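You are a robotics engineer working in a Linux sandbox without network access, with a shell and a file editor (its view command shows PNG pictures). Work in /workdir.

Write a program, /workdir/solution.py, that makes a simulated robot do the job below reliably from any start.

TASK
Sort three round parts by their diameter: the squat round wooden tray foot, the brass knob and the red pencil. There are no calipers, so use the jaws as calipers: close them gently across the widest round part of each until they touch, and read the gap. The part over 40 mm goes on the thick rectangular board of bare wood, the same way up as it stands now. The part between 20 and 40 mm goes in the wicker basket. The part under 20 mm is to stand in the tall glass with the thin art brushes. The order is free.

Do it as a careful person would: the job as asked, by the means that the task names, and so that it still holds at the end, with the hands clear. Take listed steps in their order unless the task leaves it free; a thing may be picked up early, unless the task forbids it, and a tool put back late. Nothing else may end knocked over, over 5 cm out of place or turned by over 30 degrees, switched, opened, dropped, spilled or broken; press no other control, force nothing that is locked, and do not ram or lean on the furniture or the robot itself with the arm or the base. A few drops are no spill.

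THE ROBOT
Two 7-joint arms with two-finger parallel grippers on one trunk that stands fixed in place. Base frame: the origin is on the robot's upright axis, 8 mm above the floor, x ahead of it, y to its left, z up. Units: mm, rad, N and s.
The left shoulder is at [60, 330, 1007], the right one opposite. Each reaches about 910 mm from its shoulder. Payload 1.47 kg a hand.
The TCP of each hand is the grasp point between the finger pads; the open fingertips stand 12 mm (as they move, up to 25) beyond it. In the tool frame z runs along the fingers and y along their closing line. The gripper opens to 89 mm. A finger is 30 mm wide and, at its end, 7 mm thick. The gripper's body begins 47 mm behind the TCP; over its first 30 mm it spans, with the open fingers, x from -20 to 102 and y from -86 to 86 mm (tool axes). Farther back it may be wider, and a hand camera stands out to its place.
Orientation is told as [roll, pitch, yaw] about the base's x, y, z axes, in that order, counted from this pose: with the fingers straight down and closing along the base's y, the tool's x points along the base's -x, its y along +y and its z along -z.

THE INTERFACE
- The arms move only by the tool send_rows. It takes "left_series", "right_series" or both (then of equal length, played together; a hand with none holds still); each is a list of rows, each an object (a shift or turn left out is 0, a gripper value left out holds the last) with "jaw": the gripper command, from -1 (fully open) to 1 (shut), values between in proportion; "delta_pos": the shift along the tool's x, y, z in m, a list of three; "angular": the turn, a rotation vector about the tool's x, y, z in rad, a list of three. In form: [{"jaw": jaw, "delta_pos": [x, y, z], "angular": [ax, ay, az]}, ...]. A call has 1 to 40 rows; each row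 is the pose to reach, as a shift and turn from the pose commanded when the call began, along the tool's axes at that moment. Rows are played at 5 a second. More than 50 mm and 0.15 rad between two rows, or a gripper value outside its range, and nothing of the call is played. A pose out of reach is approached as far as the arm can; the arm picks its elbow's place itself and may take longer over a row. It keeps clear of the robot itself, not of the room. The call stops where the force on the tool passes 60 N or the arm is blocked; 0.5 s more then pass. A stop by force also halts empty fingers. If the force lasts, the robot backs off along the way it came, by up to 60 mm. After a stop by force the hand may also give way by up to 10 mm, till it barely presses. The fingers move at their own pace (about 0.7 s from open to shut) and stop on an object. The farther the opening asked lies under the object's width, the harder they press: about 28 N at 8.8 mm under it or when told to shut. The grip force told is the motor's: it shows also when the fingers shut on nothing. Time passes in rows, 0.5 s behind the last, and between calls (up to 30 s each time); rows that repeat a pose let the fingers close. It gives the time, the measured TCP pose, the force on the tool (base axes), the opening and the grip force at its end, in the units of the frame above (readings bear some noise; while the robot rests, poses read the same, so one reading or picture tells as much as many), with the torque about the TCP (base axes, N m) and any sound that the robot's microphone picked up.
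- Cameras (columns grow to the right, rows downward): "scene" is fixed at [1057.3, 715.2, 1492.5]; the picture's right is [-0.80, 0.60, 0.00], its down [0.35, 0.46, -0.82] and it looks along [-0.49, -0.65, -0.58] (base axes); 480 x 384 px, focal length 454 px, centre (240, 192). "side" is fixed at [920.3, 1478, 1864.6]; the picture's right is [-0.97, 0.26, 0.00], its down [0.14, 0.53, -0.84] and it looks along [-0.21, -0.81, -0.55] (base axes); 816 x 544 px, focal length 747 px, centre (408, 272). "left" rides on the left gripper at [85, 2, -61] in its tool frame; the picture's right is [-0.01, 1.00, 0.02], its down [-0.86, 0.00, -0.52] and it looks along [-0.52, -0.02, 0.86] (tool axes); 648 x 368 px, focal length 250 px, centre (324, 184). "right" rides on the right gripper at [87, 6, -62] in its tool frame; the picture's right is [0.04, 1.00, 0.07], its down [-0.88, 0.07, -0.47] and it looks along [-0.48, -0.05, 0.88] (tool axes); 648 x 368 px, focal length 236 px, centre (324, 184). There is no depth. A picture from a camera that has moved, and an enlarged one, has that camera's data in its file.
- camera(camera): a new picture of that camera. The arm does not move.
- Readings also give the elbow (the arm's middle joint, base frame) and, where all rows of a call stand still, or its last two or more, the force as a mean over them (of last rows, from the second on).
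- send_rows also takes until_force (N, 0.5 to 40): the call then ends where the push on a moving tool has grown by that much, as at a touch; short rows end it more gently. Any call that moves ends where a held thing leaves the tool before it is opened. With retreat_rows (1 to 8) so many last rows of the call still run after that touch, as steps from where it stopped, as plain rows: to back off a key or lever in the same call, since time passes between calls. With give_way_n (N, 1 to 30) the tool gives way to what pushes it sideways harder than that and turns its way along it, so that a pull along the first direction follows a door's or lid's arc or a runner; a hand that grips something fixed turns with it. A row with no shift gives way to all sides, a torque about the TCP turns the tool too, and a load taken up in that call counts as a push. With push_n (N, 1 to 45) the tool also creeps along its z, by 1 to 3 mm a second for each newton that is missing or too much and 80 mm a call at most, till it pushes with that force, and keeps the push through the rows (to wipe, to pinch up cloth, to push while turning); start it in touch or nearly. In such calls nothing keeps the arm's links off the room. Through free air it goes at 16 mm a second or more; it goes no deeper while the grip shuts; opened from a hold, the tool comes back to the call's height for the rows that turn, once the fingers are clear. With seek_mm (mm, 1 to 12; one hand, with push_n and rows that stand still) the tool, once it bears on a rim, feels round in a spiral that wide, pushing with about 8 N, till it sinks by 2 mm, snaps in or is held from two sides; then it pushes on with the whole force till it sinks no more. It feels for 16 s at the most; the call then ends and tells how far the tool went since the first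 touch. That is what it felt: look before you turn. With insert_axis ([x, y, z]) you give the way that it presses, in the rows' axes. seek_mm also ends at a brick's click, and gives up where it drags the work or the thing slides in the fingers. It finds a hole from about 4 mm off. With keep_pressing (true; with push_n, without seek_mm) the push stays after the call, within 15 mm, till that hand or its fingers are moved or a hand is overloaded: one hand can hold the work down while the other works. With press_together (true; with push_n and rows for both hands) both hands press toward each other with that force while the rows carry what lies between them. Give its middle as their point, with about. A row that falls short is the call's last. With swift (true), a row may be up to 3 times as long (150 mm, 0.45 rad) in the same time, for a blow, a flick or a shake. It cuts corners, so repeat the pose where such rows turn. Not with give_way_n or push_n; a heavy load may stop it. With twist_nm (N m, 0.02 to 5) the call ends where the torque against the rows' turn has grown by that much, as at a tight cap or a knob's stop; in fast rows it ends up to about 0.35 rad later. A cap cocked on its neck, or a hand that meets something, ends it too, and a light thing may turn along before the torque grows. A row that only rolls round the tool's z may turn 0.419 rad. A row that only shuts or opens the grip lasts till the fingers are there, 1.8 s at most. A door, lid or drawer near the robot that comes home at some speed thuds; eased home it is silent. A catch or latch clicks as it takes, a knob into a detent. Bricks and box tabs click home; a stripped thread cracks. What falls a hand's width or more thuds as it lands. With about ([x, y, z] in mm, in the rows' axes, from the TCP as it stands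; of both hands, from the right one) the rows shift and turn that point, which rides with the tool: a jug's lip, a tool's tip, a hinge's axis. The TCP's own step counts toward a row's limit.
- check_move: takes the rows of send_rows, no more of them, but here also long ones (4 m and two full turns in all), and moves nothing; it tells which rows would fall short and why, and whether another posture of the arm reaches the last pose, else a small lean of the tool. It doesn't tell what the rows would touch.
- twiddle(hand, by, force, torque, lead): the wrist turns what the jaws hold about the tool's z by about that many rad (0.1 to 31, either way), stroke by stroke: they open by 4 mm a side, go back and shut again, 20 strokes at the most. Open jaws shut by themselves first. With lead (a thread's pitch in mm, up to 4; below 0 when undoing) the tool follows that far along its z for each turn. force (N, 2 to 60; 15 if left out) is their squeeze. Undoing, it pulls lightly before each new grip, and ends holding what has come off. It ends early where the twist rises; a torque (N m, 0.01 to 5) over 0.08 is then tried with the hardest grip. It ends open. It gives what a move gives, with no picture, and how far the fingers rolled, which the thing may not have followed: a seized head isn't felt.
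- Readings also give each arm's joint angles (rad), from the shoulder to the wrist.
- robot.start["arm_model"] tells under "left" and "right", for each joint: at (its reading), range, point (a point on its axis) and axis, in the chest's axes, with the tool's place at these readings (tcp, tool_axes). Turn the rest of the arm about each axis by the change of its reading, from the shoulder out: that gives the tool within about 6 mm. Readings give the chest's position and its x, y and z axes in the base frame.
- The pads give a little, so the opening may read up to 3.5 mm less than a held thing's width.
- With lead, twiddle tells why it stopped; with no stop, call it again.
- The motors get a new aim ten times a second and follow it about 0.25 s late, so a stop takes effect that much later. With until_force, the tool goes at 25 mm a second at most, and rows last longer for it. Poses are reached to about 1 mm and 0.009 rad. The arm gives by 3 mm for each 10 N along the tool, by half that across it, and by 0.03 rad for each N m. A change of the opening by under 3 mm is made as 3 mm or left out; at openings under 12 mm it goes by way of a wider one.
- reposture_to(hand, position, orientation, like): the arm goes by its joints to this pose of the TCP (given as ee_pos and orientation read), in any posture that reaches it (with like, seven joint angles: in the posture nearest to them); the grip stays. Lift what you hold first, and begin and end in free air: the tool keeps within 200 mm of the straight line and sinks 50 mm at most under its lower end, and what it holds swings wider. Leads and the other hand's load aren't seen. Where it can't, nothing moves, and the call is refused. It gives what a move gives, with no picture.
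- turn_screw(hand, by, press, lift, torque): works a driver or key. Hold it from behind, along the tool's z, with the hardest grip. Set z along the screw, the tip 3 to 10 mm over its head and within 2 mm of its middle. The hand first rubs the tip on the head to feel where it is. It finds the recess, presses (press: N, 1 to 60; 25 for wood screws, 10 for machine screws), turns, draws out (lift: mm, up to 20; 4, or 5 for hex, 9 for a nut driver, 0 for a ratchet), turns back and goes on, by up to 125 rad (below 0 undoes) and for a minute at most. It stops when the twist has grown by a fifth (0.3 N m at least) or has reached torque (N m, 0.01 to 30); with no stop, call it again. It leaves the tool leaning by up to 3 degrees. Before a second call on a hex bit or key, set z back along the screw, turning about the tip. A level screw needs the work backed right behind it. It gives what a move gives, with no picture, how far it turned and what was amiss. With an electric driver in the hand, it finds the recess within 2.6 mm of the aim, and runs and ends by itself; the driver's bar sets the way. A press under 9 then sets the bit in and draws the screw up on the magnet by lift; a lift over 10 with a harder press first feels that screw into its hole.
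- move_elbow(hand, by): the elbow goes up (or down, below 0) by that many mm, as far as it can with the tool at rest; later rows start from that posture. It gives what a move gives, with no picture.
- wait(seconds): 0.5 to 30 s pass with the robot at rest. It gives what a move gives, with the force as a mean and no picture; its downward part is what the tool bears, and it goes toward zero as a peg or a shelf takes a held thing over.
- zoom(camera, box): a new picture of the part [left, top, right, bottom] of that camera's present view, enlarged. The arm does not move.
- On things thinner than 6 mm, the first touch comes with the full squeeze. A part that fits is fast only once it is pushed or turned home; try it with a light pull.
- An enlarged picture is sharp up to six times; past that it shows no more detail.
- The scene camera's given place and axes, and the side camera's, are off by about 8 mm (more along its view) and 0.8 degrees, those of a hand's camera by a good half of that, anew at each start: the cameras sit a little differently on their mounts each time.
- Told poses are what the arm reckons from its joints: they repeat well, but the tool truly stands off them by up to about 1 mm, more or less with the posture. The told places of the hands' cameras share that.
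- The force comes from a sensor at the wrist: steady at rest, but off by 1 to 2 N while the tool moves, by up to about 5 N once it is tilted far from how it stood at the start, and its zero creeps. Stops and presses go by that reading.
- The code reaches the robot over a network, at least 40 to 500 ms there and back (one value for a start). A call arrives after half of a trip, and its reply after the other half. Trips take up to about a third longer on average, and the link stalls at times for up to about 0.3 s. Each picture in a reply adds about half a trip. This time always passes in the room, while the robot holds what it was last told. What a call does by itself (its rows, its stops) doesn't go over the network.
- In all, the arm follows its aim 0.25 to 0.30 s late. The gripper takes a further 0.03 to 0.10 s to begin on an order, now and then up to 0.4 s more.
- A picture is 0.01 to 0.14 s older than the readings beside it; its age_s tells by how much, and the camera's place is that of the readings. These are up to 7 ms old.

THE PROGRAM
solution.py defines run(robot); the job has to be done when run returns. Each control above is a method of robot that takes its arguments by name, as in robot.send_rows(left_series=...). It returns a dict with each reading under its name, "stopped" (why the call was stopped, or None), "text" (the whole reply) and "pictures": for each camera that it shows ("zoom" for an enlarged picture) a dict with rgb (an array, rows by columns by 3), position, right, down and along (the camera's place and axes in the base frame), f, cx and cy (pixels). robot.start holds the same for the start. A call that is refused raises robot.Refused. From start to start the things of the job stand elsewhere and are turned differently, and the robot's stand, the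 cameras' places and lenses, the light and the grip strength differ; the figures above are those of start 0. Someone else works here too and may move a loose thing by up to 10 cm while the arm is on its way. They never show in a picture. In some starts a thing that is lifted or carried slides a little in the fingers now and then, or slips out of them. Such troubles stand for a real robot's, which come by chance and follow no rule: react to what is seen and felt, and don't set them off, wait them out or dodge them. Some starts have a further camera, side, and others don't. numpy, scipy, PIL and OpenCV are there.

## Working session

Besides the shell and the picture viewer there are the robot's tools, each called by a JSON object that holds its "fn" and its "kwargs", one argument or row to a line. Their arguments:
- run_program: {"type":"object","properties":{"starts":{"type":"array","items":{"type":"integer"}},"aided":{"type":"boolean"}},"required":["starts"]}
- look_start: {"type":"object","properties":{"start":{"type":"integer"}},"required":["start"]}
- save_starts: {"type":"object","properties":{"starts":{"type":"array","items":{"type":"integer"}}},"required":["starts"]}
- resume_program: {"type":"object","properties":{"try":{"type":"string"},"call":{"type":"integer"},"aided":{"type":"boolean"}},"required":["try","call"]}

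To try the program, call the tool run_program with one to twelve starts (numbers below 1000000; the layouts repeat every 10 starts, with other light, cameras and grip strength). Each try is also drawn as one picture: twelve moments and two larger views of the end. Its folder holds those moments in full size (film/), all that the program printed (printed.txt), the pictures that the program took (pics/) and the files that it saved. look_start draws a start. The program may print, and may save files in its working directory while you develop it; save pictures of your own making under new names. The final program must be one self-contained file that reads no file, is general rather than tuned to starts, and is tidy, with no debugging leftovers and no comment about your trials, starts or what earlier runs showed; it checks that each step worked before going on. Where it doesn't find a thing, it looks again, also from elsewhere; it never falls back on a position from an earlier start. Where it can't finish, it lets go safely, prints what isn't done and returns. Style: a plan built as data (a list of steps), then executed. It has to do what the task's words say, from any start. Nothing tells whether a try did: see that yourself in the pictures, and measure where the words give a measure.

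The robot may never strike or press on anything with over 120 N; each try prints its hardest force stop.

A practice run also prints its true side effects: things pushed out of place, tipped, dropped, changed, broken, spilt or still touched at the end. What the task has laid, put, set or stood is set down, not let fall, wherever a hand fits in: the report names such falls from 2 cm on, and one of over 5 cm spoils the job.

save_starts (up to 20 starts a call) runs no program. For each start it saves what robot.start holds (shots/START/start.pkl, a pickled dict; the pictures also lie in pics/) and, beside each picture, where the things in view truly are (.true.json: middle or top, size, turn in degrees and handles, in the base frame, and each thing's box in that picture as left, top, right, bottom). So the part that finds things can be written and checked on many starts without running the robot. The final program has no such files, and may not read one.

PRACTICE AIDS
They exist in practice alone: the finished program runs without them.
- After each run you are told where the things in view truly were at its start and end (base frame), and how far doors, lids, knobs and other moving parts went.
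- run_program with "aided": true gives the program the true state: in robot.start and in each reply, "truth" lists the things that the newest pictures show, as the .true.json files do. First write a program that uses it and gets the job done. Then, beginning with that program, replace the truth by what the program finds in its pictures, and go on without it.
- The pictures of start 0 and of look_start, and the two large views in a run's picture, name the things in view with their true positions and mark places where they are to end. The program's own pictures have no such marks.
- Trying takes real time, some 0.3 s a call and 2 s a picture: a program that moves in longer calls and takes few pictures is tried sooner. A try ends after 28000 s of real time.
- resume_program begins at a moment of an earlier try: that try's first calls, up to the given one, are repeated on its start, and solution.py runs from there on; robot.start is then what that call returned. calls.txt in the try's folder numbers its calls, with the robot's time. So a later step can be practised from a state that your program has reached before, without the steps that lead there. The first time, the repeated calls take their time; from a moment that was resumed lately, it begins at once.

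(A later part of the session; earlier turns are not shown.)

View /workdir/v/a.png

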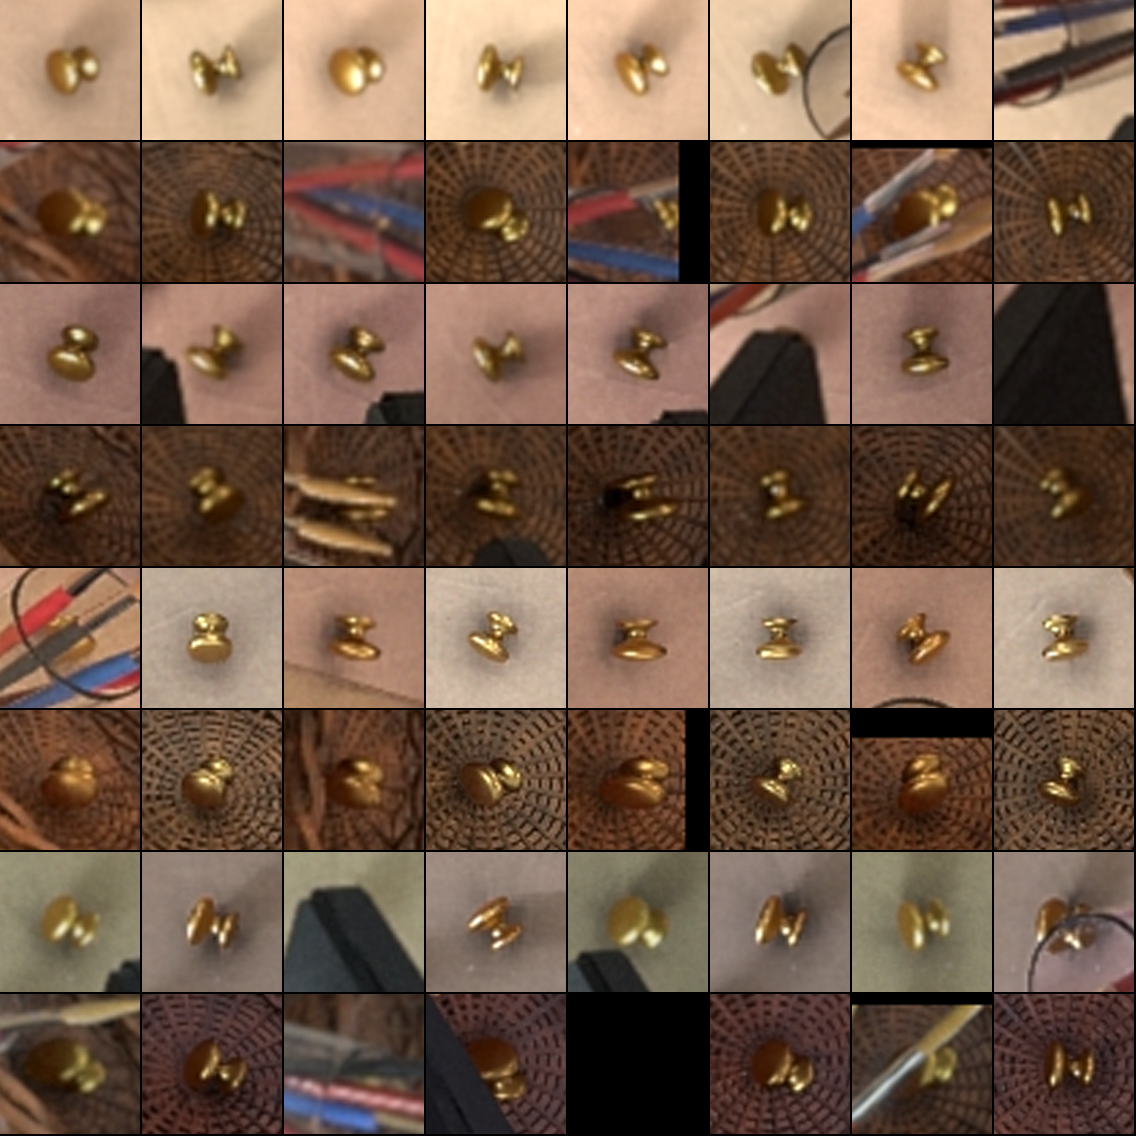

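```bash
cd /workdir && wc -l src/*.py && cat mk.py && cat src/a_head.py src/b_view.py src/c_cal.py
```

```text
  107 src/a_head.py
   56 src/b_view.py
   90 src/c_cal.py
  339 src/d_find.py
  115 src/e_scene.py
  173 src/f_robot.py
  288 src/g_plan.py
  272 src/h_job.py
 1440 total
import glob,sys
s=''.join(open(f).read() for f in sorted(glob.glob('/workdir/src/*.py')))
for a in sys.argv[1:]:
    if a.endswith('.py'): s+=open(a).read()
if 'final' not in sys.argv:
    s+=open('/workdir/spy.py').read().replace('__INJECT__',repr(sys.argv[1:]))
else:
    s=''.join(l for l in s.splitlines(True) if not l.strip().startswith('dbg(')).rstrip()+'\n'
open('/workdir/solution.py','w').write(s); compile(s,'s','exec'); print(s.count('\n'),'lines')
"""Sort three round parts by their diameter, with the jaws as calipers.

The hand cameras survey the bench, refine their own mounts and find the things by their shapes.
Each part is then gauged between the jaws and carried to the place that the reading calls for.
Lengths are in mm, angles in rad, and places in the base frame unless noted otherwise.
"""
import itertools
from collections.abc import Callable
from dataclasses import dataclass, field, replace

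import cv2
import numpy as np
from scipy import ndimage, optimize, spatial
from scipy.spatial.transform import Rotation

HANDS = ("left", "right")
SIDE = {"left": 1, "right": -1}
OTHER = {"left": "right", "right": "left"}
UP = np.array([0.0, 0.0, 1.0])
FINGERS_DOWN = np.diag([-1.0, 1.0, -1.0])
FULL_OPENING = 88.7


class Failure(Exception):
    """A step did not work out."""


# ---------------------------------------------------------------- geometry

def norm(v):
    return np.linalg.norm(v, axis=-1)


def unit(v):
    v = np.asarray(v, float)
    return v / np.maximum(norm(v), 1e-9)[..., None]


def heading(angle):
    """Level unit vector, or vectors, at this angle about the upright."""
    return np.stack([np.cos(angle), np.sin(angle), np.zeros_like(angle)], -1)


def bearing(v):
    return np.arctan2(v[..., 1], v[..., 0])


def wrap(angle):
    return (angle + np.pi) % (2 * np.pi) - np.pi


def turn(rotvec):
    return Rotation.from_rotvec(rotvec).as_matrix()


def tool_axes(azimuth, tilt):
    """Jaws level, the camera on the azimuth's side, the fingers leaning that way by tilt."""
    x = np.cos(tilt) * heading(azimuth) + np.sin(tilt) * UP
    z = np.sin(tilt) * heading(azimuth) - np.cos(tilt) * UP
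    return np.c_[x, np.cross(z, x), z]


@dataclass
class Pose:
    pos: np.ndarray
    axes: np.ndarray

    def to_base(self, points):
        return self.pos + np.asarray(points) @ self.axes.T

    def to_local(self, points):
        return (np.asarray(points) - self.pos) @ self.axes

    def shifted(self, by):
        return Pose(self.pos + by, self.axes)

    def at_height(self, z):
        return Pose(np.r_[self.pos[:2], z], self.axes)

    def turn_to(self, other):
        return Rotation.from_matrix(self.axes.T @ other.axes).as_rotvec()

    def steps_to(self, other, shift, angle):
        """Evenly spaced poses up to the other one, at most shift and angle apart."""
        way, swing = other.pos - self.pos, self.turn_to(other)
        count = int(np.ceil(max(norm(way) / shift, norm(swing) / angle, 1e-6)))
        shares = np.arange(1, count + 1) / count
        return [Pose(self.pos + share * way, self.axes @ turned)
                for share, turned in zip(shares, turn(shares[:, None] * swing))]


def fingertip(opening):
    """How far the fingertips stand beyond the TCP; they swing on links 55 mm long."""
    return np.sqrt(55.0 ** 2 - (opening / 2 - 8.9) ** 2) - 30.0


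def finger_boxes(opening):
    """Pads, their backs, knuckles and outer links as (x, y, z) ranges in the tool frame."""
    half, tip = opening / 2, fingertip(opening)
    one = [((-16, 16), (half, half + 7), (tip - 41, tip)),
           ((-8, 8), (half + 7, half + 13), (tip - 41, tip - 7)),
           ((-13, 13), (min(half + 4, 20), half + 19), (-47, tip - 41)),
           ((-6, 6), (half + 19, half + 36), (tip - 72, tip - 50)),
           ((-6, 6), (half + 36, 56 + 0.69 * half), (tip - 90, tip - 59))]
    return one + [(x, (-y[1], -y[0]), z) for x, y, z in one]


# ---------------------------------------------------------------- pictures

@dataclass
class Grid:
    """Square cells on a level plane; rows run along x, columns along y."""
    low: np.ndarray
    high: np.ndarray
    step: float

    @classmethod
    def around(cls, centre, reach, step):
        return cls(centre[:2] - reach, centre[:2] + reach, step)

    def points(self, z):
        x, y = np.meshgrid(*(np.arange(a, b, self.step) for a, b in zip(self.low, self.high)), indexing="ij")
        return np.dstack([x, y, np.full_like(x, z, float)]).astype(np.float32)

    def place(self, cells, z):
        xy = self.low + np.asarray(cells, float) * self.step
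        return np.concatenate([xy, np.full_like(xy[..., :1], z)], -1)


class View:
    """A picture from a hand's camera, with the camera's place."""

    def __init__(self, picture, hand, tool, opening, mount=np.zeros(6)):
        self.hand, self.tool, self.rgb, self.f = hand, tool, picture["rgb"], picture["f"]
        self.centre = np.array([picture["cx"], picture["cy"]]) - 0.5
        self.told = Pose(np.array(picture["position"]), np.c_[picture["right"], picture["down"], picture["along"]])
        self.correct(mount)
        self.tone = cv2.GaussianBlur(np.log(self.rgb.astype(np.float32) + 16), (0, 0), 0.6)
        clear = np.ones(self.rgb.shape[:2], np.uint8)
        for box in finger_boxes(opening)[:3] + finger_boxes(opening)[5:8]:
            corners = tool.to_base(list(itertools.product(*(np.array(box) + (-4, 4)))))
            cv2.fillConvexPoly(clear, cv2.convexHull(self.project(corners).astype(np.int32)), 0)
        self.clear = clear

    def correct(self, mount):
        """Shift and turn the told camera place by the error of its mount."""
        self.eye = Pose(self.told.to_base(mount[:3]), self.told.axes @ turn(mount[3:]))

    def project(self, points):
        local = self.eye.to_local(points)
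        return self.centre + self.f * local[..., :2] / np.maximum(local[..., 2:], 1.0)

    def rays(self, pixels):
        flat = (np.asarray(pixels) - self.centre) / self.f
        return unit(np.concatenate([flat, np.ones_like(flat[..., :1])], -1) @ self.eye.axes.T)

    def sample(self, points):
        """Logarithmic colours at a 2-D array of points, and which of the points are in sight."""
        pixels = self.project(points).astype(np.float32)
        return (cv2.remap(self.tone, pixels, None, cv2.INTER_LINEAR, borderMode=cv2.BORDER_REPLICATE),
                cv2.remap(self.clear, pixels, None, cv2.INTER_NEAREST) > 0)


# ---------------------------------------------------------------- camera mounts and bench height

WORKSPACE = Grid(np.array([380.0, -760.0]), np.array([1060.0, 700.0]), 1.6)
USUAL_BENCH = 800.0


def blur(image, cells):
    return cv2.GaussianBlur(image.astype(np.float32), (0, 0), cells)


def disc(cells):
    return cv2.getStructuringElement(cv2.MORPH_ELLIPSE, (2 * cells + 1,) * 2)


def shrink(mask, cells):
    return cv2.erode(mask.astype(np.uint8), disc(cells)) > 0


def grow(mask, cells):
    return cv2.dilate(mask.astype(np.uint8), disc(cells)) > 0


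def texture(view, points, cells, noise):
    """Brightness at the points with its local contrast evened out, and which points are in sight."""
    tone, seen = view.sample(points)
    grey = tone.mean(2) - blur(tone.mean(2), cells)
    return seen * grey / (np.sqrt(blur(grey * grey, cells + 2)) + noise), seen


def features(view):
    flat, seen = texture(view, WORKSPACE.points(USUAL_BENCH), 10, 0.02)
    image = np.clip(128 + 50 * flat, 0, 255).astype(np.uint8)
    sift = cv2.SIFT_create(1500, contrastThreshold=0.02, enable_precise_upscale=True)
    spots = list({s.pt: s for s in sift.detect(image, shrink(seen, 4).astype(np.uint8))}.values())
    for spot in spots:
        spot.angle = 0
    spots, codes = sift.compute(image, spots)
    return view.project(WORKSPACE.place(np.reshape([s.pt[::-1] for s in spots], (-1, 2)), USUAL_BENCH)), codes


def cross_rays(a, b, pixels_a, pixels_b):
    """By how many pixels the rays of two views miss each other, and where they come nearest."""
    ray_a, ray_b, base = a.rays(pixels_a), b.rays(pixels_b), b.eye.pos - a.eye.pos
    normal = np.cross(ray_a, ray_b)
    depth = (np.cross(base, ray_b) * normal).sum(1) / np.maximum((normal ** 2).sum(1), 1e-12)
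    miss = a.f * (normal @ base) / np.hypot(norm(np.cross(base, ray_a)), norm(np.cross(base, ray_b)))
    return miss, a.eye.pos + depth[:, None] * ray_a


def calibrate(views):
    """Correct the views so that the rays to matched features meet; gives each mount's error."""
    pairs = []
    found = [(view, *features(view)) for view in views]
    for (a, pixels_a, codes_a), (b, pixels_b, codes_b) in itertools.combinations(found, 2):
        if min(len(pixels_a), len(pixels_b)) < 2:
            continue
        index = np.array([(best.queryIdx, best.trainIdx) for best, second in cv2.BFMatcher().knnMatch(codes_a, codes_b, 2)
                          if best.distance < 0.75 * second.distance], int).reshape(-1, 2)
        index = index[abs(cross_rays(a, b, pixels_a[index[:, 0]], pixels_b[index[:, 1]])[0]) < 12]
        pairs.append((a, b, pixels_a[index[:, 0]], pixels_b[index[:, 1]]))

    def mounts(x):
        return dict(zip(HANDS, x.reshape(2, 6) * [4, 4, 9, 0.008, 0.008, 0.008]))

    def misses(x):
        for view in views:
            view.correct(mounts(x)[view.hand])
        return np.concatenate([cross_rays(*pair)[0] for pair in pairs] + [0.1 * x])

    x = np.zeros(12)
    for scale in (2, 0.5, 0.3):
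        x = optimize.least_squares(misses, x, loss="cauchy", f_scale=scale).x
    if (abs(misses(x)) < 0.4).sum() < 100:
        raise Failure("the hand cameras show too little to check their mounts")
    return mounts(x)


def bench_height(views):
    """The height at which the views, laid flat, agree over the largest area."""
    def agreement(z, step):
        points = replace(WORKSPACE, step=step).points(z)
        flats = [texture(view, points, 2, 0.002) for view in views]
        count = sum(seen.astype(int) for _, seen in flats)
        products = sum(flat for flat, _ in flats) ** 2 - sum(flat ** 2 for flat, _ in flats)
        return (products / np.maximum(count * (count - 1), 12)).mean()

    rough = max(USUAL_BENCH + np.arange(-70, 71, 7), key=lambda z: agreement(z, 6))
    return float(max(rough + np.arange(-9, 7), key=lambda z: agreement(z, 3)))
```

```bash
cd /workdir && cat src/d_find.py
```

```text
# ---------------------------------------------------------------- finding the things

@dataclass
class Thing:
    """What is known of a thing; pos is the middle of its underside."""
    name: str
    pos: np.ndarray
    radius: float
    height: float
    length: float = 0.0
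    yaw: float = 0.0
    score: float = 0.0

    @property
    def axis(self):
        return heading(self.yaw)

    @property
    def top(self):
        return self.pos + self.height * UP


FERRULE_SHARE, POINT_SHARE = 0.142, 0.078  # of a pencil's length, at either end of its red shaft
AROUND = heading(np.linspace(0, 2 * np.pi, 48, endpoint=False))


def outline(thing, view):
    """Points round the thing's outline in this view, in order."""
    if thing.name in ("foot", "knob"):
        rounding = 0.5 * thing.radius
        middle = thing.top - rounding * UP
        ray = unit(middle - view.eye.pos)
        normals = unit(AROUND - np.outer(AROUND @ ray, ray))
        return middle + rounding * normals + (thing.radius - rounding) * unit(normals * [1, 1, 0])
    if thing.name == "board":
        corners = np.array([(1, 1), (-1, 1), (-1, -1), (1, -1), (1, 1)]) * (thing.length / 2, thing.radius)
        edge = np.vstack([np.linspace(a, b, 18, endpoint=False) for a, b in itertools.pairwise(corners)])
        return thing.top + edge @ [thing.axis, np.cross(UP, thing.axis)]
    count = 160 if thing.name == "basket" else 72
    return thing.top + thing.radius * heading(np.linspace(0, 2 * np.pi, count, endpoint=False))


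def steepness(view, points):
    """Weight of a view for these points: views from straight above count the most."""
    return unit(view.eye.pos - points)[..., 2] ** 2


def outline_evidence(thing, view, faint):
    """How plainly the outline shows at each of its points, from -1 to 1, and which are in sight."""
    points = outline(thing, view)
    rays = points - view.eye.pos
    along = unit(np.roll(points, -1, 0) - np.roll(points, 1, 0))
    out = unit(np.cross(rays, along))
    if thing.name == "basket":
        tone, seen = view.sample(points + np.array([-12, -8, -4, 4, 8, 12])[:, None, None] * out)
        step = tone[3:].mean(0) - tone[:3].mean(0)
        strength = 2 * step[:, 1] - step[:, 0]
        return strength / (abs(strength) + 2 * faint), seen.all(0)
    pixel = (rays @ view.eye.axes[:, 2:]) / view.f
    if thing.name == "glass":
        reach = 1.2 + 1.6 * pixel
        tone, seen = view.sample(np.array([points + reach * out, points - reach * out, points]))
        strength = (tone[:2] - tone[2]).mean(2).min(0)
        return strength / (abs(strength) + faint), seen.all(0)
    tone, seen = view.sample(points + 1.3 * pixel * np.array([out, -out, 3 * out, -3 * out, along, -along]))
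    step = tone[0] - tone[1]
    across = np.maximum(1.5 * norm(step) - 0.5 * ((tone[2] - tone[3]) * unit(step)).sum(1), 0)
    lengthwise = norm(tone[4] - tone[5])
    return (across - lengthwise) / (across + lengthwise + faint), seen.all(0)


def outline_score(thing, views, faint=0.06):
    """Mean evidence over the part of the outline in sight; less where little of it is."""
    evidence, seen = np.array([outline_evidence(thing, view, faint) for view in views]).swapaxes(0, 1)
    weights = np.array([steepness(view, thing.top) for view in views])
    return weights @ (evidence * seen).mean(1) / max(weights @ seen.mean(1), 0.35 * weights.sum())


def refine(thing, views, shift=2.0, **steps):
    """Fit the thing's place, and the measures named in steps, to its outline in the views."""
    def changed(x):
        measures = {name: getattr(thing, name) + step * by for (name, step), by in zip(steps.items(), x[2:])}
        return replace(thing, pos=thing.pos + shift * np.r_[x[:2], 0], **measures)

    start = np.vstack([np.zeros(2 + len(steps)), np.eye(2 + len(steps))])
    fit = optimize.minimize(lambda x: -outline_score(changed(x), views, 0.25), start[0], method="Nelder-Mead",
                            options={"initial_simplex": start, "xatol": 0.05, "fatol": 1e-3, "maxfev": 250})
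    return replace(changed(fit.x), score=outline_score(changed(fit.x), views))


def edge_field(views, grid, z):
    """Edges that the views agree on at this height, as (cos, sin) of twice their normal's angle."""
    points = grid.points(z)
    total, weight = 0.0, 0.0
    for view in views:
        tone, seen = view.sample(points)
        dx, dy = cv2.Sobel(tone, -1, 0, 1, scale=0.25), cv2.Sobel(tone, -1, 1, 0, scale=0.25)
        xx, yy, xy = (np.einsum("ijk,ijk->ij", a, b) for a, b in ((dx, dx), (dy, dy), (dx, dy)))
        share = seen * cv2.resize(steepness(view, points[::8, ::8]), seen.shape[::-1]).astype(np.float32)
        total += np.array([xx - yy, 2 * xy]) * (share / (xx + yy + 0.06 ** 2))
        weight += share
    return total / np.maximum(weight, 0.2 * len(views))


def match_outline(edges, offsets, angles):
    """Mean agreement of a (cos, sin) field with the angles along an outline, put at every cell."""
    half = int(abs(offsets).max()) + 2
    kernels = np.zeros((2, 2 * half + 1, 2 * half + 1), np.float32)
    for kernel, part in zip(kernels, (np.cos, np.sin)):
        np.add.at(kernel, tuple(np.round(offsets[:, :2] + half).astype(int).T), part(angles) / len(angles))
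    return sum(cv2.filter2D(e, -1, k, borderType=cv2.BORDER_CONSTANT) for e, k in zip(edges, kernels))


def match_ring(edges, radius, order=2):
    angles = np.linspace(0, 2 * np.pi, 180, endpoint=False)
    return match_outline(edges, radius * heading(angles), order * angles)


def best_matches(grid, options, count):
    """The best separate places from pairs of a thing and its score map."""
    things, best, which = [], -np.inf, 0
    for thing, scores in options:
        which, best = np.where(scores > best, len(things), which), np.maximum(scores, best)
        things.append(thing)
    peaks = np.argwhere(best == ndimage.maximum_filter(best, int(40 / grid.step)))
    peaks = peaks[np.argsort(-best[tuple(peaks.T)])[:count]]
    return [replace(things[which[i, j]], pos=grid.place((i, j), things[0].pos[2]), score=best[i, j]) for i, j in peaks]


def flat_map(views, points):
    """The median colour of the points over the views, once these are evened out; NaN out of sight."""
    samples = [view.sample(points) for view in views]
    stack = np.array([np.where(seen[..., None], tone, np.nan) for tone, seen in samples])

    def median(values):
        count = np.isfinite(values).sum(0, keepdims=True)
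        return np.take_along_axis(np.sort(values, 0), np.r_[np.maximum(count - 1, 0) // 2, count // 2], 0).mean(0)

    casts = median((stack - median(stack))[:, ::3, ::3].reshape(len(views), -1, 3).swapaxes(0, 1))
    return median(stack - casts[:, None, None])


def face(thing, views):
    """How much the brightness varies over a round part's top, and how much yellower than pink it is."""
    spots = thing.top - 0.25 * thing.radius * UP + np.linspace(0.15, 0.7, 5)[:, None, None] * thing.radius * AROUND
    tones = [tone[seen] for tone, seen in (view.sample(spots) for view in views) if seen.mean() > 0.6]
    return np.median([(t[:, 1].std(), (t[:, 1] - t[:, 2]).mean()) for t in tones], 0) if tones else np.full(2, np.nan)


def plainest(things, least):
    """The thing with the best score, if that is good enough."""
    return max((thing for thing in things if thing.score > least), key=lambda thing: thing.score, default=None)


def find_foot(views, grid, z):
    edges = edge_field(views, grid, z + 14)
    options = ((Thing("foot", z * UP, r, 1.13 * r), match_ring(edges, r / grid.step)) for r in (21, 22.5, 24, 25.5))
    found = (refine(thing, views, height=2) for thing in best_matches(grid, options, 4))
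    return plainest((t for t in found if face(t, views)[0] < 0.14), 0.3)


def find_knob(views, grid, z):
    edges = edge_field(views, grid, z + 20)
    options = ((Thing("knob", z * UP, r, 27), match_ring(edges, r / grid.step)) for r in (13, 14.5, 16, 17.5))
    found = (refine(thing, views, radius=1, height=2) for thing in best_matches(grid, options, 5))
    return plainest((t for t in found if 11 < t.radius < 20 and (face(t, views) > (0.1, 0.22)).all()), 0.3)


def find_board(views, grid, z):
    grid = replace(grid, step=3.0)
    edges = np.array([blur(e, 0.8) for e in edge_field(views, grid, z + 18)])

    def option(yaw, scale):
        thing = Thing("board", z * UP, 60 * scale, 18, 200 * scale, yaw)
        edge = outline(thing, None)
        along = np.roll(edge, -1, 0) - edge
        return thing, match_outline(edges, (edge + along / 2) / grid.step, 2 * bearing(along) + np.pi)

    def wooden(thing):
        tone = flat_map(views, np.linspace(thing.top, outline(thing, None), 12)[5:-1])
        tone = tone[np.isfinite(tone[..., 0])]
        return len(tone) > 0 and np.median(tone[:, 0]) > np.log(100) and np.median(tone[:, 0] - tone[:, 2]) > 0.12

    options = itertools.starmap(option, itertools.product(np.radians(np.arange(0, 180, 3)), (0.93, 1, 1.07)))
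    found = (refine(t, views, radius=2, length=4, yaw=0.02, height=2) for t in best_matches(grid, options, 3) if wooden(t))
    return plainest((t for t in found if 10 < t.height < 30), 0.4)


def find_glass(views, grid, z):
    grid = replace(grid, step=2.0)

    def options():
        for height in range(128, 181, 4):
            edges = edge_field(views, grid, z + height)
            for radius in (0.195 * height, 0.208 * height, 0.22 * height):
                yield Thing("glass", z * UP, radius, height), match_ring(edges, radius / grid.step)

    found = (refine(thing, views, 1.0, radius=1, height=2) for thing in best_matches(grid, options(), 4))
    return plainest((t for t in found if 0.17 < t.radius / t.height < 0.25), 0.15)


def find_basket(views, grid, z):
    """A wide ring that is dark brown inside and lighter outside."""
    grid = replace(grid, step=4.0)

    def options():
        for height in (70, 82, 94):
            slopes, count = 0.0, 0
            for view in views:
                tone, seen = view.sample(grid.points(z + height))
                light = blur(2 * tone[..., 1] - tone[..., 0], 1.5)
                slope = np.array(np.gradient(light))
                slopes, count = slopes + seen * slope / (np.hypot(*slope) + 0.05), count + seen
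            slopes = (slopes / np.maximum(count, 0.4 * len(views))).astype(np.float32)
            for radius in range(115, 181, 5):
                yield Thing("basket", z * UP, radius, height), match_ring(slopes, radius / grid.step, 1)

    return plainest((refine(thing, views, 4, radius=4, height=6) for thing in best_matches(grid, options(), 2)), 0.5)


def redness(tone):
    return np.nan_to_num(tone[..., 0] - tone[..., 1]).astype(np.float32)


def trace_pencil(rough, views):
    """Follow the red shaft to its ends; the pencil's axis runs from the ferrule to the point."""
    along, across = np.arange(-150.0, 150), np.arange(-10, 10.1, 0.5)
    centre, yaw = rough.pos + rough.radius * UP, rough.yaw
    for _ in range(3):
        axis, side = heading(yaw), heading(yaw + np.pi / 2)
        tone = flat_map(views, centre + along[:, None, None] * axis + across[:, None] * side)
        red = redness(tone)
        red = np.maximum(red - np.maximum(red[:, :4].mean(1), red[:, -4:].mean(1))[:, None], 0)
        profile = ndimage.uniform_filter1d(red, 7).max(1)
        gain = np.r_[0, np.cumsum(profile - 0.45 * np.median(profile[110:190]))]
        last = np.argmax(gain - np.minimum.accumulate(gain))
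        first = np.argmin(gain[:last + 1])
        if not 108 < last - first < 170:
            return replace(rough, score=0)
        weights = red[first:last] ** 2 + 1e-9
        slope, offset = np.polyfit(along[first:last], weights @ across / weights.sum(1), 1, w=profile[first:last])
        middle = along[first:last].mean()
        centre, yaw = centre + middle * axis + (offset + slope * middle) * side, yaw + slope
    warmth = np.pad(np.nan_to_num(tone[:, 18:23, 0] - tone[:, 18:23, 2], nan=0.25).mean(1), 10, "edge")
    if warmth[first + 2:first + 7].mean() > warmth[last + 13:last + 18].mean():
        yaw += np.pi
    length = (last - first) / (1 - FERRULE_SHARE - POINT_SHARE)
    centre = centre - heading(yaw) * length * (FERRULE_SHARE - POINT_SHARE) / 2
    return replace(rough, pos=centre - rough.radius * UP, yaw=wrap(yaw), length=length,
                   score=np.percentile(profile[first:last], 25))


def find_pencil(views, grid, z):
    ridges = np.minimum(cv2.morphologyEx(redness(flat_map(views, grid.points(z + 5))), cv2.MORPH_TOPHAT, disc(5)), 0.35)
    offsets = np.dstack(np.mgrid[-40:41, -40:41]) * grid.step

    def option(yaw):
        along, across = abs(offsets @ heading(yaw)[:2]), abs(offsets @ heading(yaw + np.pi / 2)[:2])
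        core, flanks = (along < 58) & (across < 2.5), (along < 58) & (abs(across - 9) < 2)
        return Thing("pencil", z * UP, 4, 8, yaw=yaw), cv2.filter2D(ridges, -1, core / core.sum() - flanks / flanks.sum())

    roughs = best_matches(grid, map(option, np.radians(np.arange(0, 180, 3))), 5)
    return plainest((trace_pencil(rough, views) for rough in roughs if rough.score > 0.08), 0.15)


def find_brushes(views, glass):
    """Points along the brushes: the lines leaning on the glass's rim that look dark in nearly all views."""
    angles, leans = np.radians(np.arange(0, 360, 5)), np.array([0.06, 0.1, 0.14, 0.2])
    rest = glass.top + (glass.radius - 7) * heading(angles)
    slant = UP + leans[:, None, None] * heading(angles)
    points = (rest + slant * np.linspace(-0.35, 0.15, 16)[:, None, None, None] * glass.height).reshape(16, -1, 3)
    total, weight = 0.0, 1e-6
    for view in views:
        tone, seen = view.sample(points)
        if seen.mean() > 0.9:
            green = tone[..., 1]
            dark = np.clip((np.percentile(green, 75) - green - 0.1) / 0.4, 0, 1).mean(0)
            total, weight = total + steepness(view, glass.top) * np.log(dark + 0.1), weight + steepness(view, glass.top)
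    scores = (np.exp(total / weight) - np.full(points.shape[1], 0.1)).reshape(len(leans), -1)
    taken = scores.max(0) > 0.5 * scores.max()
    slant = slant[max(1, scores[:, taken].sum(1).argmax()), taken]
    return (rest[taken] + slant * np.linspace(-0.9, 0.6, 31)[:, None, None] * glass.height).reshape(-1, 3)


def red_in_glass(views, glass):
    """How much red shows through the glass, as a mean over the views."""
    across, up = np.arange(-1.6, 1.6, 0.03) * glass.radius, np.arange(0.1, 1, 0.02) * glass.height
    inside, total, count = abs(across) < glass.radius, 0.0, 1
    for view in views:
        side = unit(np.cross(UP, glass.pos - view.eye.pos))
        tone, seen = view.sample(glass.pos + up[:, None, None] * UP + across[:, None] * side)
        red = np.clip(redness(tone) - np.percentile(redness(tone), 30, axis=1)[:, None] - 0.1, 0, 0.3)
        total, count = total + red[seen & inside].sum(), count + (seen & inside).sum()
    return total / count


def shaft_runs_out(view, far, near):
    """Whether the view shows the pencil's red shaft as far out as it should between these two ends."""
    line = near + np.outer(np.linspace(0.35, 0.84, 30), far - near)
    tone, seen = view.sample(line + np.array([-2, 0, 2])[:, None, None] * view.tool.axes[:, 1])
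    red = redness(tone).max(0)[seen.all(0)]
    return red[-3:].max() > 0.55 * red.max()


def map_bench(views, grid, z):
    """The bench top's outline, and the cells on it whose colour departs from the top's smooth shading."""
    tone = blur(flat_map(views, grid.points(z + 10)), 0.7)
    smooth = shrink(norm(np.dstack(np.gradient(tone, axis=(0, 1)))) < 0.05, 2)
    tint = np.nan_to_num(tone) @ np.array([[1, -1, 0], [0, 1, -1], [0.06, 0.06, 0.06]]).T
    x, y = np.indices(smooth.shape) / max(smooth.shape)
    terms = np.dstack([x ** 0, x, y, x * x, x * y, y * y])
    labels, _ = ndimage.label(smooth)
    bare = labels == 1 + np.bincount(labels.ravel(), minlength=2)[1:].argmax()
    for count in (1, 3, 3, 6, 6):
        shading = terms[..., :count] @ np.linalg.lstsq(terms[bare][:, :count], tint[bare], rcond=None)[0]
        departure = norm(tint - shading)
        bare = smooth & (departure < max(0.045, np.median(departure[bare])))
    hull = cv2.convexHull(np.argwhere(grow(shrink(bare, 8), 11)).astype(np.int32))[:, 0]
    inside = cv2.fillConvexPoly(np.zeros(bare.shape, np.uint8), hull[:, ::-1].copy(), 1)
    return grid.place(hull, z), grid.place(np.argwhere(grow(shrink(shrink(inside, 2) & ~bare, 7), 4)), z)


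def sight_again(thing, view):
    """The thing as one close view shows it, or None if it is not about where it was."""
    if thing.name == "pencil":
        fresh = trace_pencil(thing, [view])
        fresh.yaw = thing.yaw + wrap(2 * (fresh.yaw - thing.yaw)) / 2
    elif thing.name in ("foot", "knob"):
        fresh = max((refine(replace(thing, pos=thing.pos + off), [view], radius=1) for off in 3 * AROUND[::16]), key=lambda t: t.score)
    else:
        fresh = refine(thing, [view], 3, radius=2, length=0.02 * thing.length, yaw=0.02)
    dbg("again", thing.name, "score %.2f" % fresh.score, fresh.pos - thing.pos, "r %.1f %.1f" % (thing.radius, fresh.radius), "L %.0f %.0f" % (thing.length, fresh.length))
    return fresh if fresh.score > 0.25 and norm(fresh.pos - thing.pos) < 12 else None


FINDERS = {"foot": find_foot, "knob": find_knob, "pencil": find_pencil,
           "board": find_board, "basket": find_basket, "glass": find_glass}
```

```bash
cd /workdir && cat src/e_scene.py src/f_robot.py
```

```text
# ---------------------------------------------------------------- the bench and what is on it

PARTS = ("foot", "knob", "pencil")
PLACES = ("board", "basket", "glass")


def ring(centre, radius, spacing):
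    return centre + radius * heading(np.linspace(0, 2 * np.pi, int(2 * np.pi * radius / spacing) + 1, endpoint=False))


def surface(thing):
    """Points on the thing, close enough together to keep a hand off it."""
    if thing.name == "pencil" and thing.length:
        return thing.top + np.outer(np.linspace(-0.5, 0.5, 30) * thing.length, thing.axis)
    if thing.name == "board":
        return np.linspace(thing.top, outline(thing, None), 7).reshape(-1, 3)
    if thing.name == "basket":
        profile, spacing = [(0.55, 0.2), (0.68, 0.45), (0.8, 0.75), (0.87, 1.05), (0.94, 1.1), (1, 1.05), (1, 0.85)], 12
    elif thing.name == "glass":
        profile, spacing = [(0.93, 1.01), (1.04, 1.01)] + [(0.84 + 0.09 * h, h) for h in np.arange(0.1, 1, 0.06)], 5
    else:
        profile, spacing = [(1, 0.3), (1, 0.75), (0.6, 1), (0, 1)], 6
    return np.vstack([ring(thing.pos + h * thing.height * UP, r * thing.radius, spacing) for r, h in profile])


def floor_of(place):
    """The middle of the surface that things rest on there."""
    return place.pos + (1 if place.name == "board" else 0.09) * place.height * UP


def level_distance(thing, points):
    """How far the points lie outside the thing's footprint; negative inside."""
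    offset = (points - thing.pos) * [1, 1, 0]
    if not thing.length:
        return norm(offset) - thing.radius
    return np.maximum(abs(offset @ thing.axis) - thing.length / 2, abs(offset @ np.cross(UP, thing.axis)) - thing.radius)


@dataclass
class Scene:
    z: float = USUAL_BENCH
    things: dict = field(default_factory=dict)
    border: np.ndarray = None
    clutter: np.ndarray = None
    brushes: np.ndarray = None
    red_of_brushes: float = np.inf

    def place_of(self, part):
        """The name of what the part rests on or in."""
        for name, share in (("board", 0), ("basket", 0.35), ("glass", 0)):
            if name in self.things and level_distance(self.things[name], part.pos) < -share * self.things[name].radius:
                return name
        return "bench"

    def search(self, name, views):
        """The thing as the views show it, or None; parts are also looked for on the board and in the basket."""
        find = FINDERS[name]
        if name in PLACES:
            return find(views, WORKSPACE, self.z)
        found = {"bench": find(views, WORKSPACE, self.z)}
        for place in {"board", "basket"} & set(self.things):
            floor = floor_of(self.things[place])
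            found[place] = find(views, Grid.around(floor, 120, WORKSPACE.step), floor[2])
        return plainest((part for place, part in found.items() if part and self.place_of(part) == place), 0)

    def complete(self, views, names=PLACES + PARTS):
        """Add those of the missing things that the views show; gives the names of the others."""
        for name in names:
            if name not in self.things and (thing := self.search(name, views)):
                self.things[name] = thing
        return [name for name in names if name not in self.things]

    def look_into_glass(self, views):
        """The pencil stands in the glass if more red shows there than while the pencil lay elsewhere."""
        if glass := self.things.get("glass"):
            red = red_in_glass(views, glass)
            if red > 1.16 * self.red_of_brushes:
                self.things["pencil"] = Thing("pencil", glass.top, glass.radius + 5, 50)
            elif "pencil" in self.things:
                self.red_of_brushes = red

    def chart(self, views):
        """Note the bench's edge, the brushes, and whatever lies about besides the things of the job."""
        self.border, cells = map_bench(views, replace(WORKSPACE, step=3.0), self.z)
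        cells = np.unique(np.round(cells[:, :2] / 12) * 12, axis=0)
        cells = np.c_[cells, np.full(len(cells), self.z)]
        for thing in self.things.values():
            cells = cells[level_distance(thing, cells) > 25 + 0.4 * thing.height]
        self.clutter = np.vstack([cells + height * UP for height in (20, 45, 70)])
        self.brushes = find_brushes(views, self.things["glass"]) if "glass" in self.things else np.zeros((0, 3))

    def obstacles(self, *without):
        solids = [surface(thing) for name, thing in self.things.items() if name not in without]
        return np.vstack(solids + [self.brushes] + ([] if "clutter" in without else [self.clutter]))

    def inset(self, point):
        """How far inside the bench's edge a point lies."""
        return cv2.pointPolygonTest(self.border[:, :2].astype(np.float32), (float(point[0]), float(point[1])), True)

    def free_spots(self, part):
        """Places on the bench where the part could be laid, roomiest first; their radius is the room left."""
        nearest = spatial.KDTree(self.obstacles(part.name)[:, :2])
        points = Grid(np.array([480.0, -240.0]), np.array([780.0, 400.0]), 20.0).points(self.z).reshape(-1, 3)
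        spots = []
        for yaw in np.radians([-45, 0, 45, 90] if part.length else [0]):
            lines = points[:, None] + np.linspace(-0.5, 0.5, 5)[:, None] * part.length * heading(yaw)
            rooms = np.minimum(nearest.query(lines[..., :2])[0].min(1), [min(map(self.inset, line)) for line in lines]) - part.radius
            for _ in range(5 if part.length else 10):
                best = rooms.argmax()
                if rooms[best] > 20:
                    spots.append(Thing("bench", points[best].astype(float), rooms[best], 0, yaw=yaw))
                rooms[norm(points - points[best]) < 110] = 0
        return sorted(spots, key=lambda spot: -spot.radius)


# ---------------------------------------------------------------- the robot

HAND_BOXES = [((-25, 31), (-51, 51), (-85, -47)), ((-38, 38), (-51, 51), (-185, -85)),  # body
              ((-57, -30), (-17, 17), (-121, -80)),  # box on its back
              ((30, 115), (-25, 25), (-130, -47))]  # camera and bracket
UPPER_ARM, FOREARM, WRIST_OFFSET, WRIST_BEHIND_TCP, LINK_RADIUS = 298.0, 351.0, 76.0, 247.0, 52.0


def segment_distance(points, a, b):
    share = np.clip((points - a) @ (b - a) / max((b - a) @ (b - a), 1e-9), 0, 1)
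    return norm(points - a - share[:, None] * (b - a))


def hand_clearance(pose, opening, obstacles):
    """Distance from the hand to the nearest obstacle, up to 40 mm."""
    local = pose.to_local(obstacles)
    local = local[(abs(local - (30, 0, -80)) < (125, 126, 145)).all(1)]
    boxes = np.array(finger_boxes(opening) + HAND_BOXES)
    outside = np.maximum(abs(local[:, None] - boxes.mean(2)) - np.ptp(boxes, axis=2) / 2, 0)
    return np.sqrt(np.einsum("ijk,ijk->ij", outside, outside).min(initial=1600))


@dataclass
class Arm:
    """The reach and bulk of one arm with its elbow nearly all the way up."""
    shoulder: np.ndarray

    def wrist(self, pose):
        return pose.to_base(WRIST_OFFSET * unit(pose.to_local(self.shoulder) * [1, 1, 0]) - WRIST_BEHIND_TCP * UP)

    def spare_reach(self, pose):
        """How much farther the arm could stretch at this pose."""
        return UPPER_ARM + FOREARM - norm(self.wrist(pose) - self.shoulder)

    def clearance(self, pose, opening, obstacles):
        """Distance from the hand, the wrist and the forearm to the nearest obstacle, up to 40 mm."""
        wrist = self.wrist(pose)
        back, span = unit(self.shoulder - wrist), norm(self.shoulder - wrist)
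        along = np.clip((span ** 2 + FOREARM ** 2 - UPPER_ARM ** 2) / (2 * span * FOREARM), -1, 1)
        elbow = wrist + FOREARM * (along * back + np.sqrt(1 - along ** 2) * unit(UP - back[2] * back))
        joints = np.array([*pose.to_base([-190 * UP, -WRIST_BEHIND_TCP * UP]), wrist, elbow - 40 * UP])
        tall = obstacles[obstacles[:, 2] > joints[:, 2].min() - LINK_RADIUS - 40]
        links = min(segment_distance(tall, *link).min(initial=np.inf) for link in itertools.pairwise(joints))
        return min(links - LINK_RADIUS, hand_clearance(pose, opening, obstacles))

    def outward(self, pose):
        return bearing(self.wrist(pose) - self.shoulder)

    def twist(self, pose):
        """The hand's turn about the upright against the arm; the last joint ends just short of half a turn."""
        return wrap(bearing(pose.axes[:, 1]) + np.pi / 2 - self.outward(pose))

    def drawn_in(self, pose):
        """The pose, moved toward the shoulder if it is out of reach."""
        for _ in range(3):
            if (lack := 12 - self.spare_reach(pose)) < 1:
                break
            pose = pose.shifted(-lack * heading(self.outward(pose)))
        return pose

    def swing(self, start, end, detour):
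        """Poses on a bow from start to end that lean and roll evenly, the way round that the wrist allows."""
        normal = np.cross(start.axes[:, 2], end.axes[:, 2])
        lean = unit(normal) * np.arctan2(norm(normal), start.axes[:, 2] @ end.axes[:, 2])
        rough = self.outward(start) + self.twist(start) - self.outward(end) - self.twist(end)
        roll = rough + wrap(start.turn_to(Pose(end.pos, turn(-lean) @ end.axes))[2] - rough)
        way = end.pos - start.pos
        bow = 4 * detour * unit(np.cross(UP, way))
        count = 3 + int(max(np.hypot(norm(way[:2]), 2.3 * detour) / 30, abs(roll) / 0.2))
        return [Pose(start.pos + share * way + share * (1 - share) * bow,
                     turn(share * lean) @ start.axes @ turn(share * roll * UP)) for share in np.linspace(0, 1, count)]


def densify(start, path, shift, angle=0.13):
    return [pose for a, b in itertools.pairwise([start, *path]) for pose in a.steps_to(b, shift, angle)]


def evenly(start, path, shift, angle=0.13):
    """The path in even steps of at most shift and angle."""
    poses = [start, *densify(start, path, shift / 8, angle / 8)]
    lengths = np.cumsum([max(norm(b.pos - a.pos) / shift, norm(a.turn_to(b)) / angle) for a, b in itertools.pairwise(poses)])
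    marks = np.linspace(0, lengths[-1], int(lengths[-1] / 0.9) + 2)[1:]
    return [poses[1 + abs(lengths - mark).argmin()] for mark in marks]


class Rig:
    """The robot's controls in terms of poses in the base frame."""

    def __init__(self, robot):
        self.robot, self.reading = robot, robot.start
        chest = Pose(np.array(self.reading["chest position"]), np.array(self.reading["chest axes"]).T)
        self.arms = {hand: Arm(chest.to_base(self.reading["arm_model"][hand]["point"][0])) for hand in HANDS}
        self.mounts = {hand: np.zeros(6) for hand in HANDS}
        self.first_views = {hand: self.view(hand, self.reading["pictures"][hand]) for hand in HANDS}

    def pose(self, hand):
        axes = Rotation.from_euler("xyz", self.reading[f"{hand}_orientation"]).as_matrix() @ FINGERS_DOWN
        return Pose(np.array(self.reading[f"{hand}_ee_pos"]), axes)

    def opening(self, hand):
        return self.reading[f"{hand}_width"]

    def squeeze(self, hand):
        return self.reading[f"{hand}_gripper_force"]

    def rows(self, hand, poses):
        start = self.pose(hand)
        return [{"delta_pos": (start.to_local(pose.pos) / 1000).tolist(), "angular": start.turn_to(pose).tolist()}
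                for pose in poses]

    def move(self, paths, shift=42.0, **options):
        """Take each named hand along its path, so far a row; gives the reason if the robot stopped on the way."""
        paths = {hand: evenly(self.pose(hand), path, shift) for hand, path in paths.items()}
        count = max(map(len, paths.values()))
        for chunk in np.array_split(np.arange(count), (count + 38) // 39):
            series = {f"{hand}_series": self.rows(hand, [path[min(i, len(path) - 1)] for i in [*chunk, chunk[-1]]])
                      for hand, path in paths.items()}
            self.reading = self.robot.send_rows(**series, **options)
            if self.reading["stopped"]:
                return self.reading["stopped"]
        return None

    def reaches(self, hand, *legs):
        """Whether the arm can follow these paths, one after the other."""
        poses = [leg[i] for leg in legs for i in np.unique(np.linspace(0, len(leg) - 1, 40 // len(legs)).astype(int))]
        return "every row is in reach" in self.robot.check_move(**{f"{hand}_series": self.rows(hand, poses)})["text"]

    def reposture(self, hand, pose, like):
        """Go by the joints to this pose, in the posture nearest to these joint angles."""
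        orientation = Rotation.from_matrix(pose.axes @ FINGERS_DOWN).as_euler("xyz")
        self.reading = self.robot.reposture_to(hand=hand, position=pose.pos.tolist(), orientation=orientation.tolist(),
                                               like=like)

    def set_jaws(self, hand, *openings):
        """Drive the jaws through these openings, one a row."""
        rows = [{"jaw": float(np.clip(1 - 2 * opening / FULL_OPENING, -1, 1))} for opening in (*openings, openings[-1])]
        self.reading = self.robot.send_rows(**{f"{hand}_series": rows})
        if self.reading["stopped"]:
            self.reading = self.robot.send_rows(**{f"{hand}_series": rows[-2:]})

    def close_to_touch(self, hand, expected):
        """Close the jaws a millimetre at a time until they touch something, and give the gap then.

        The gripper makes no change under 3 mm, so each step goes by way of a wider opening.
        """
        for asked in np.arange(min(self.opening(hand) - 4, 1.15 * expected + 3), max(0.8 * expected - 3, 2), -1.0):
            self.set_jaws(hand, asked + 4.5, asked)
            if self.squeeze(hand) > 0.9 and self.opening(hand) > max(asked, 2):
                return self.opening(hand)
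        raise Failure("the jaws met nothing")

    def aiming(self, hand, eye, target, azimuth):
        """The hand's pose that puts its camera at eye, looking at the target, with the picture's top toward azimuth."""
        first, along = self.first_views[hand], unit(np.subtract(target, eye))
        right = unit(np.cross(along, heading(azimuth)))
        axes = np.c_[right, np.cross(along, right), along] @ first.told.axes.T @ first.tool.axes
        return Pose(eye - axes @ first.tool.to_local(first.told.pos), axes)

    def view(self, hand, picture):
        return View(picture, hand, self.pose(hand), self.opening(hand), self.mounts[hand])

    def look(self, hand):
        return self.view(hand, self.robot.camera(camera=hand)["pictures"][hand])

    def zoom(self, view, point, reach):
        """The part of a present view that lies within reach of the point, enlarged."""
        size = np.array(view.rgb.shape[1::-1])
        share = np.clip(2 * reach * view.f / max(view.eye.to_local(point)[2], 1) / size[1], 1 / 6, 1)
        corner = np.clip(view.project(point) - share * size / 2, 0, (1 - share) * size)
        box = np.r_[corner, corner + share * size].astype(int).tolist()
        return self.view(view.hand, self.robot.zoom(camera=view.hand, box=box)["pictures"]["zoom"])
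```

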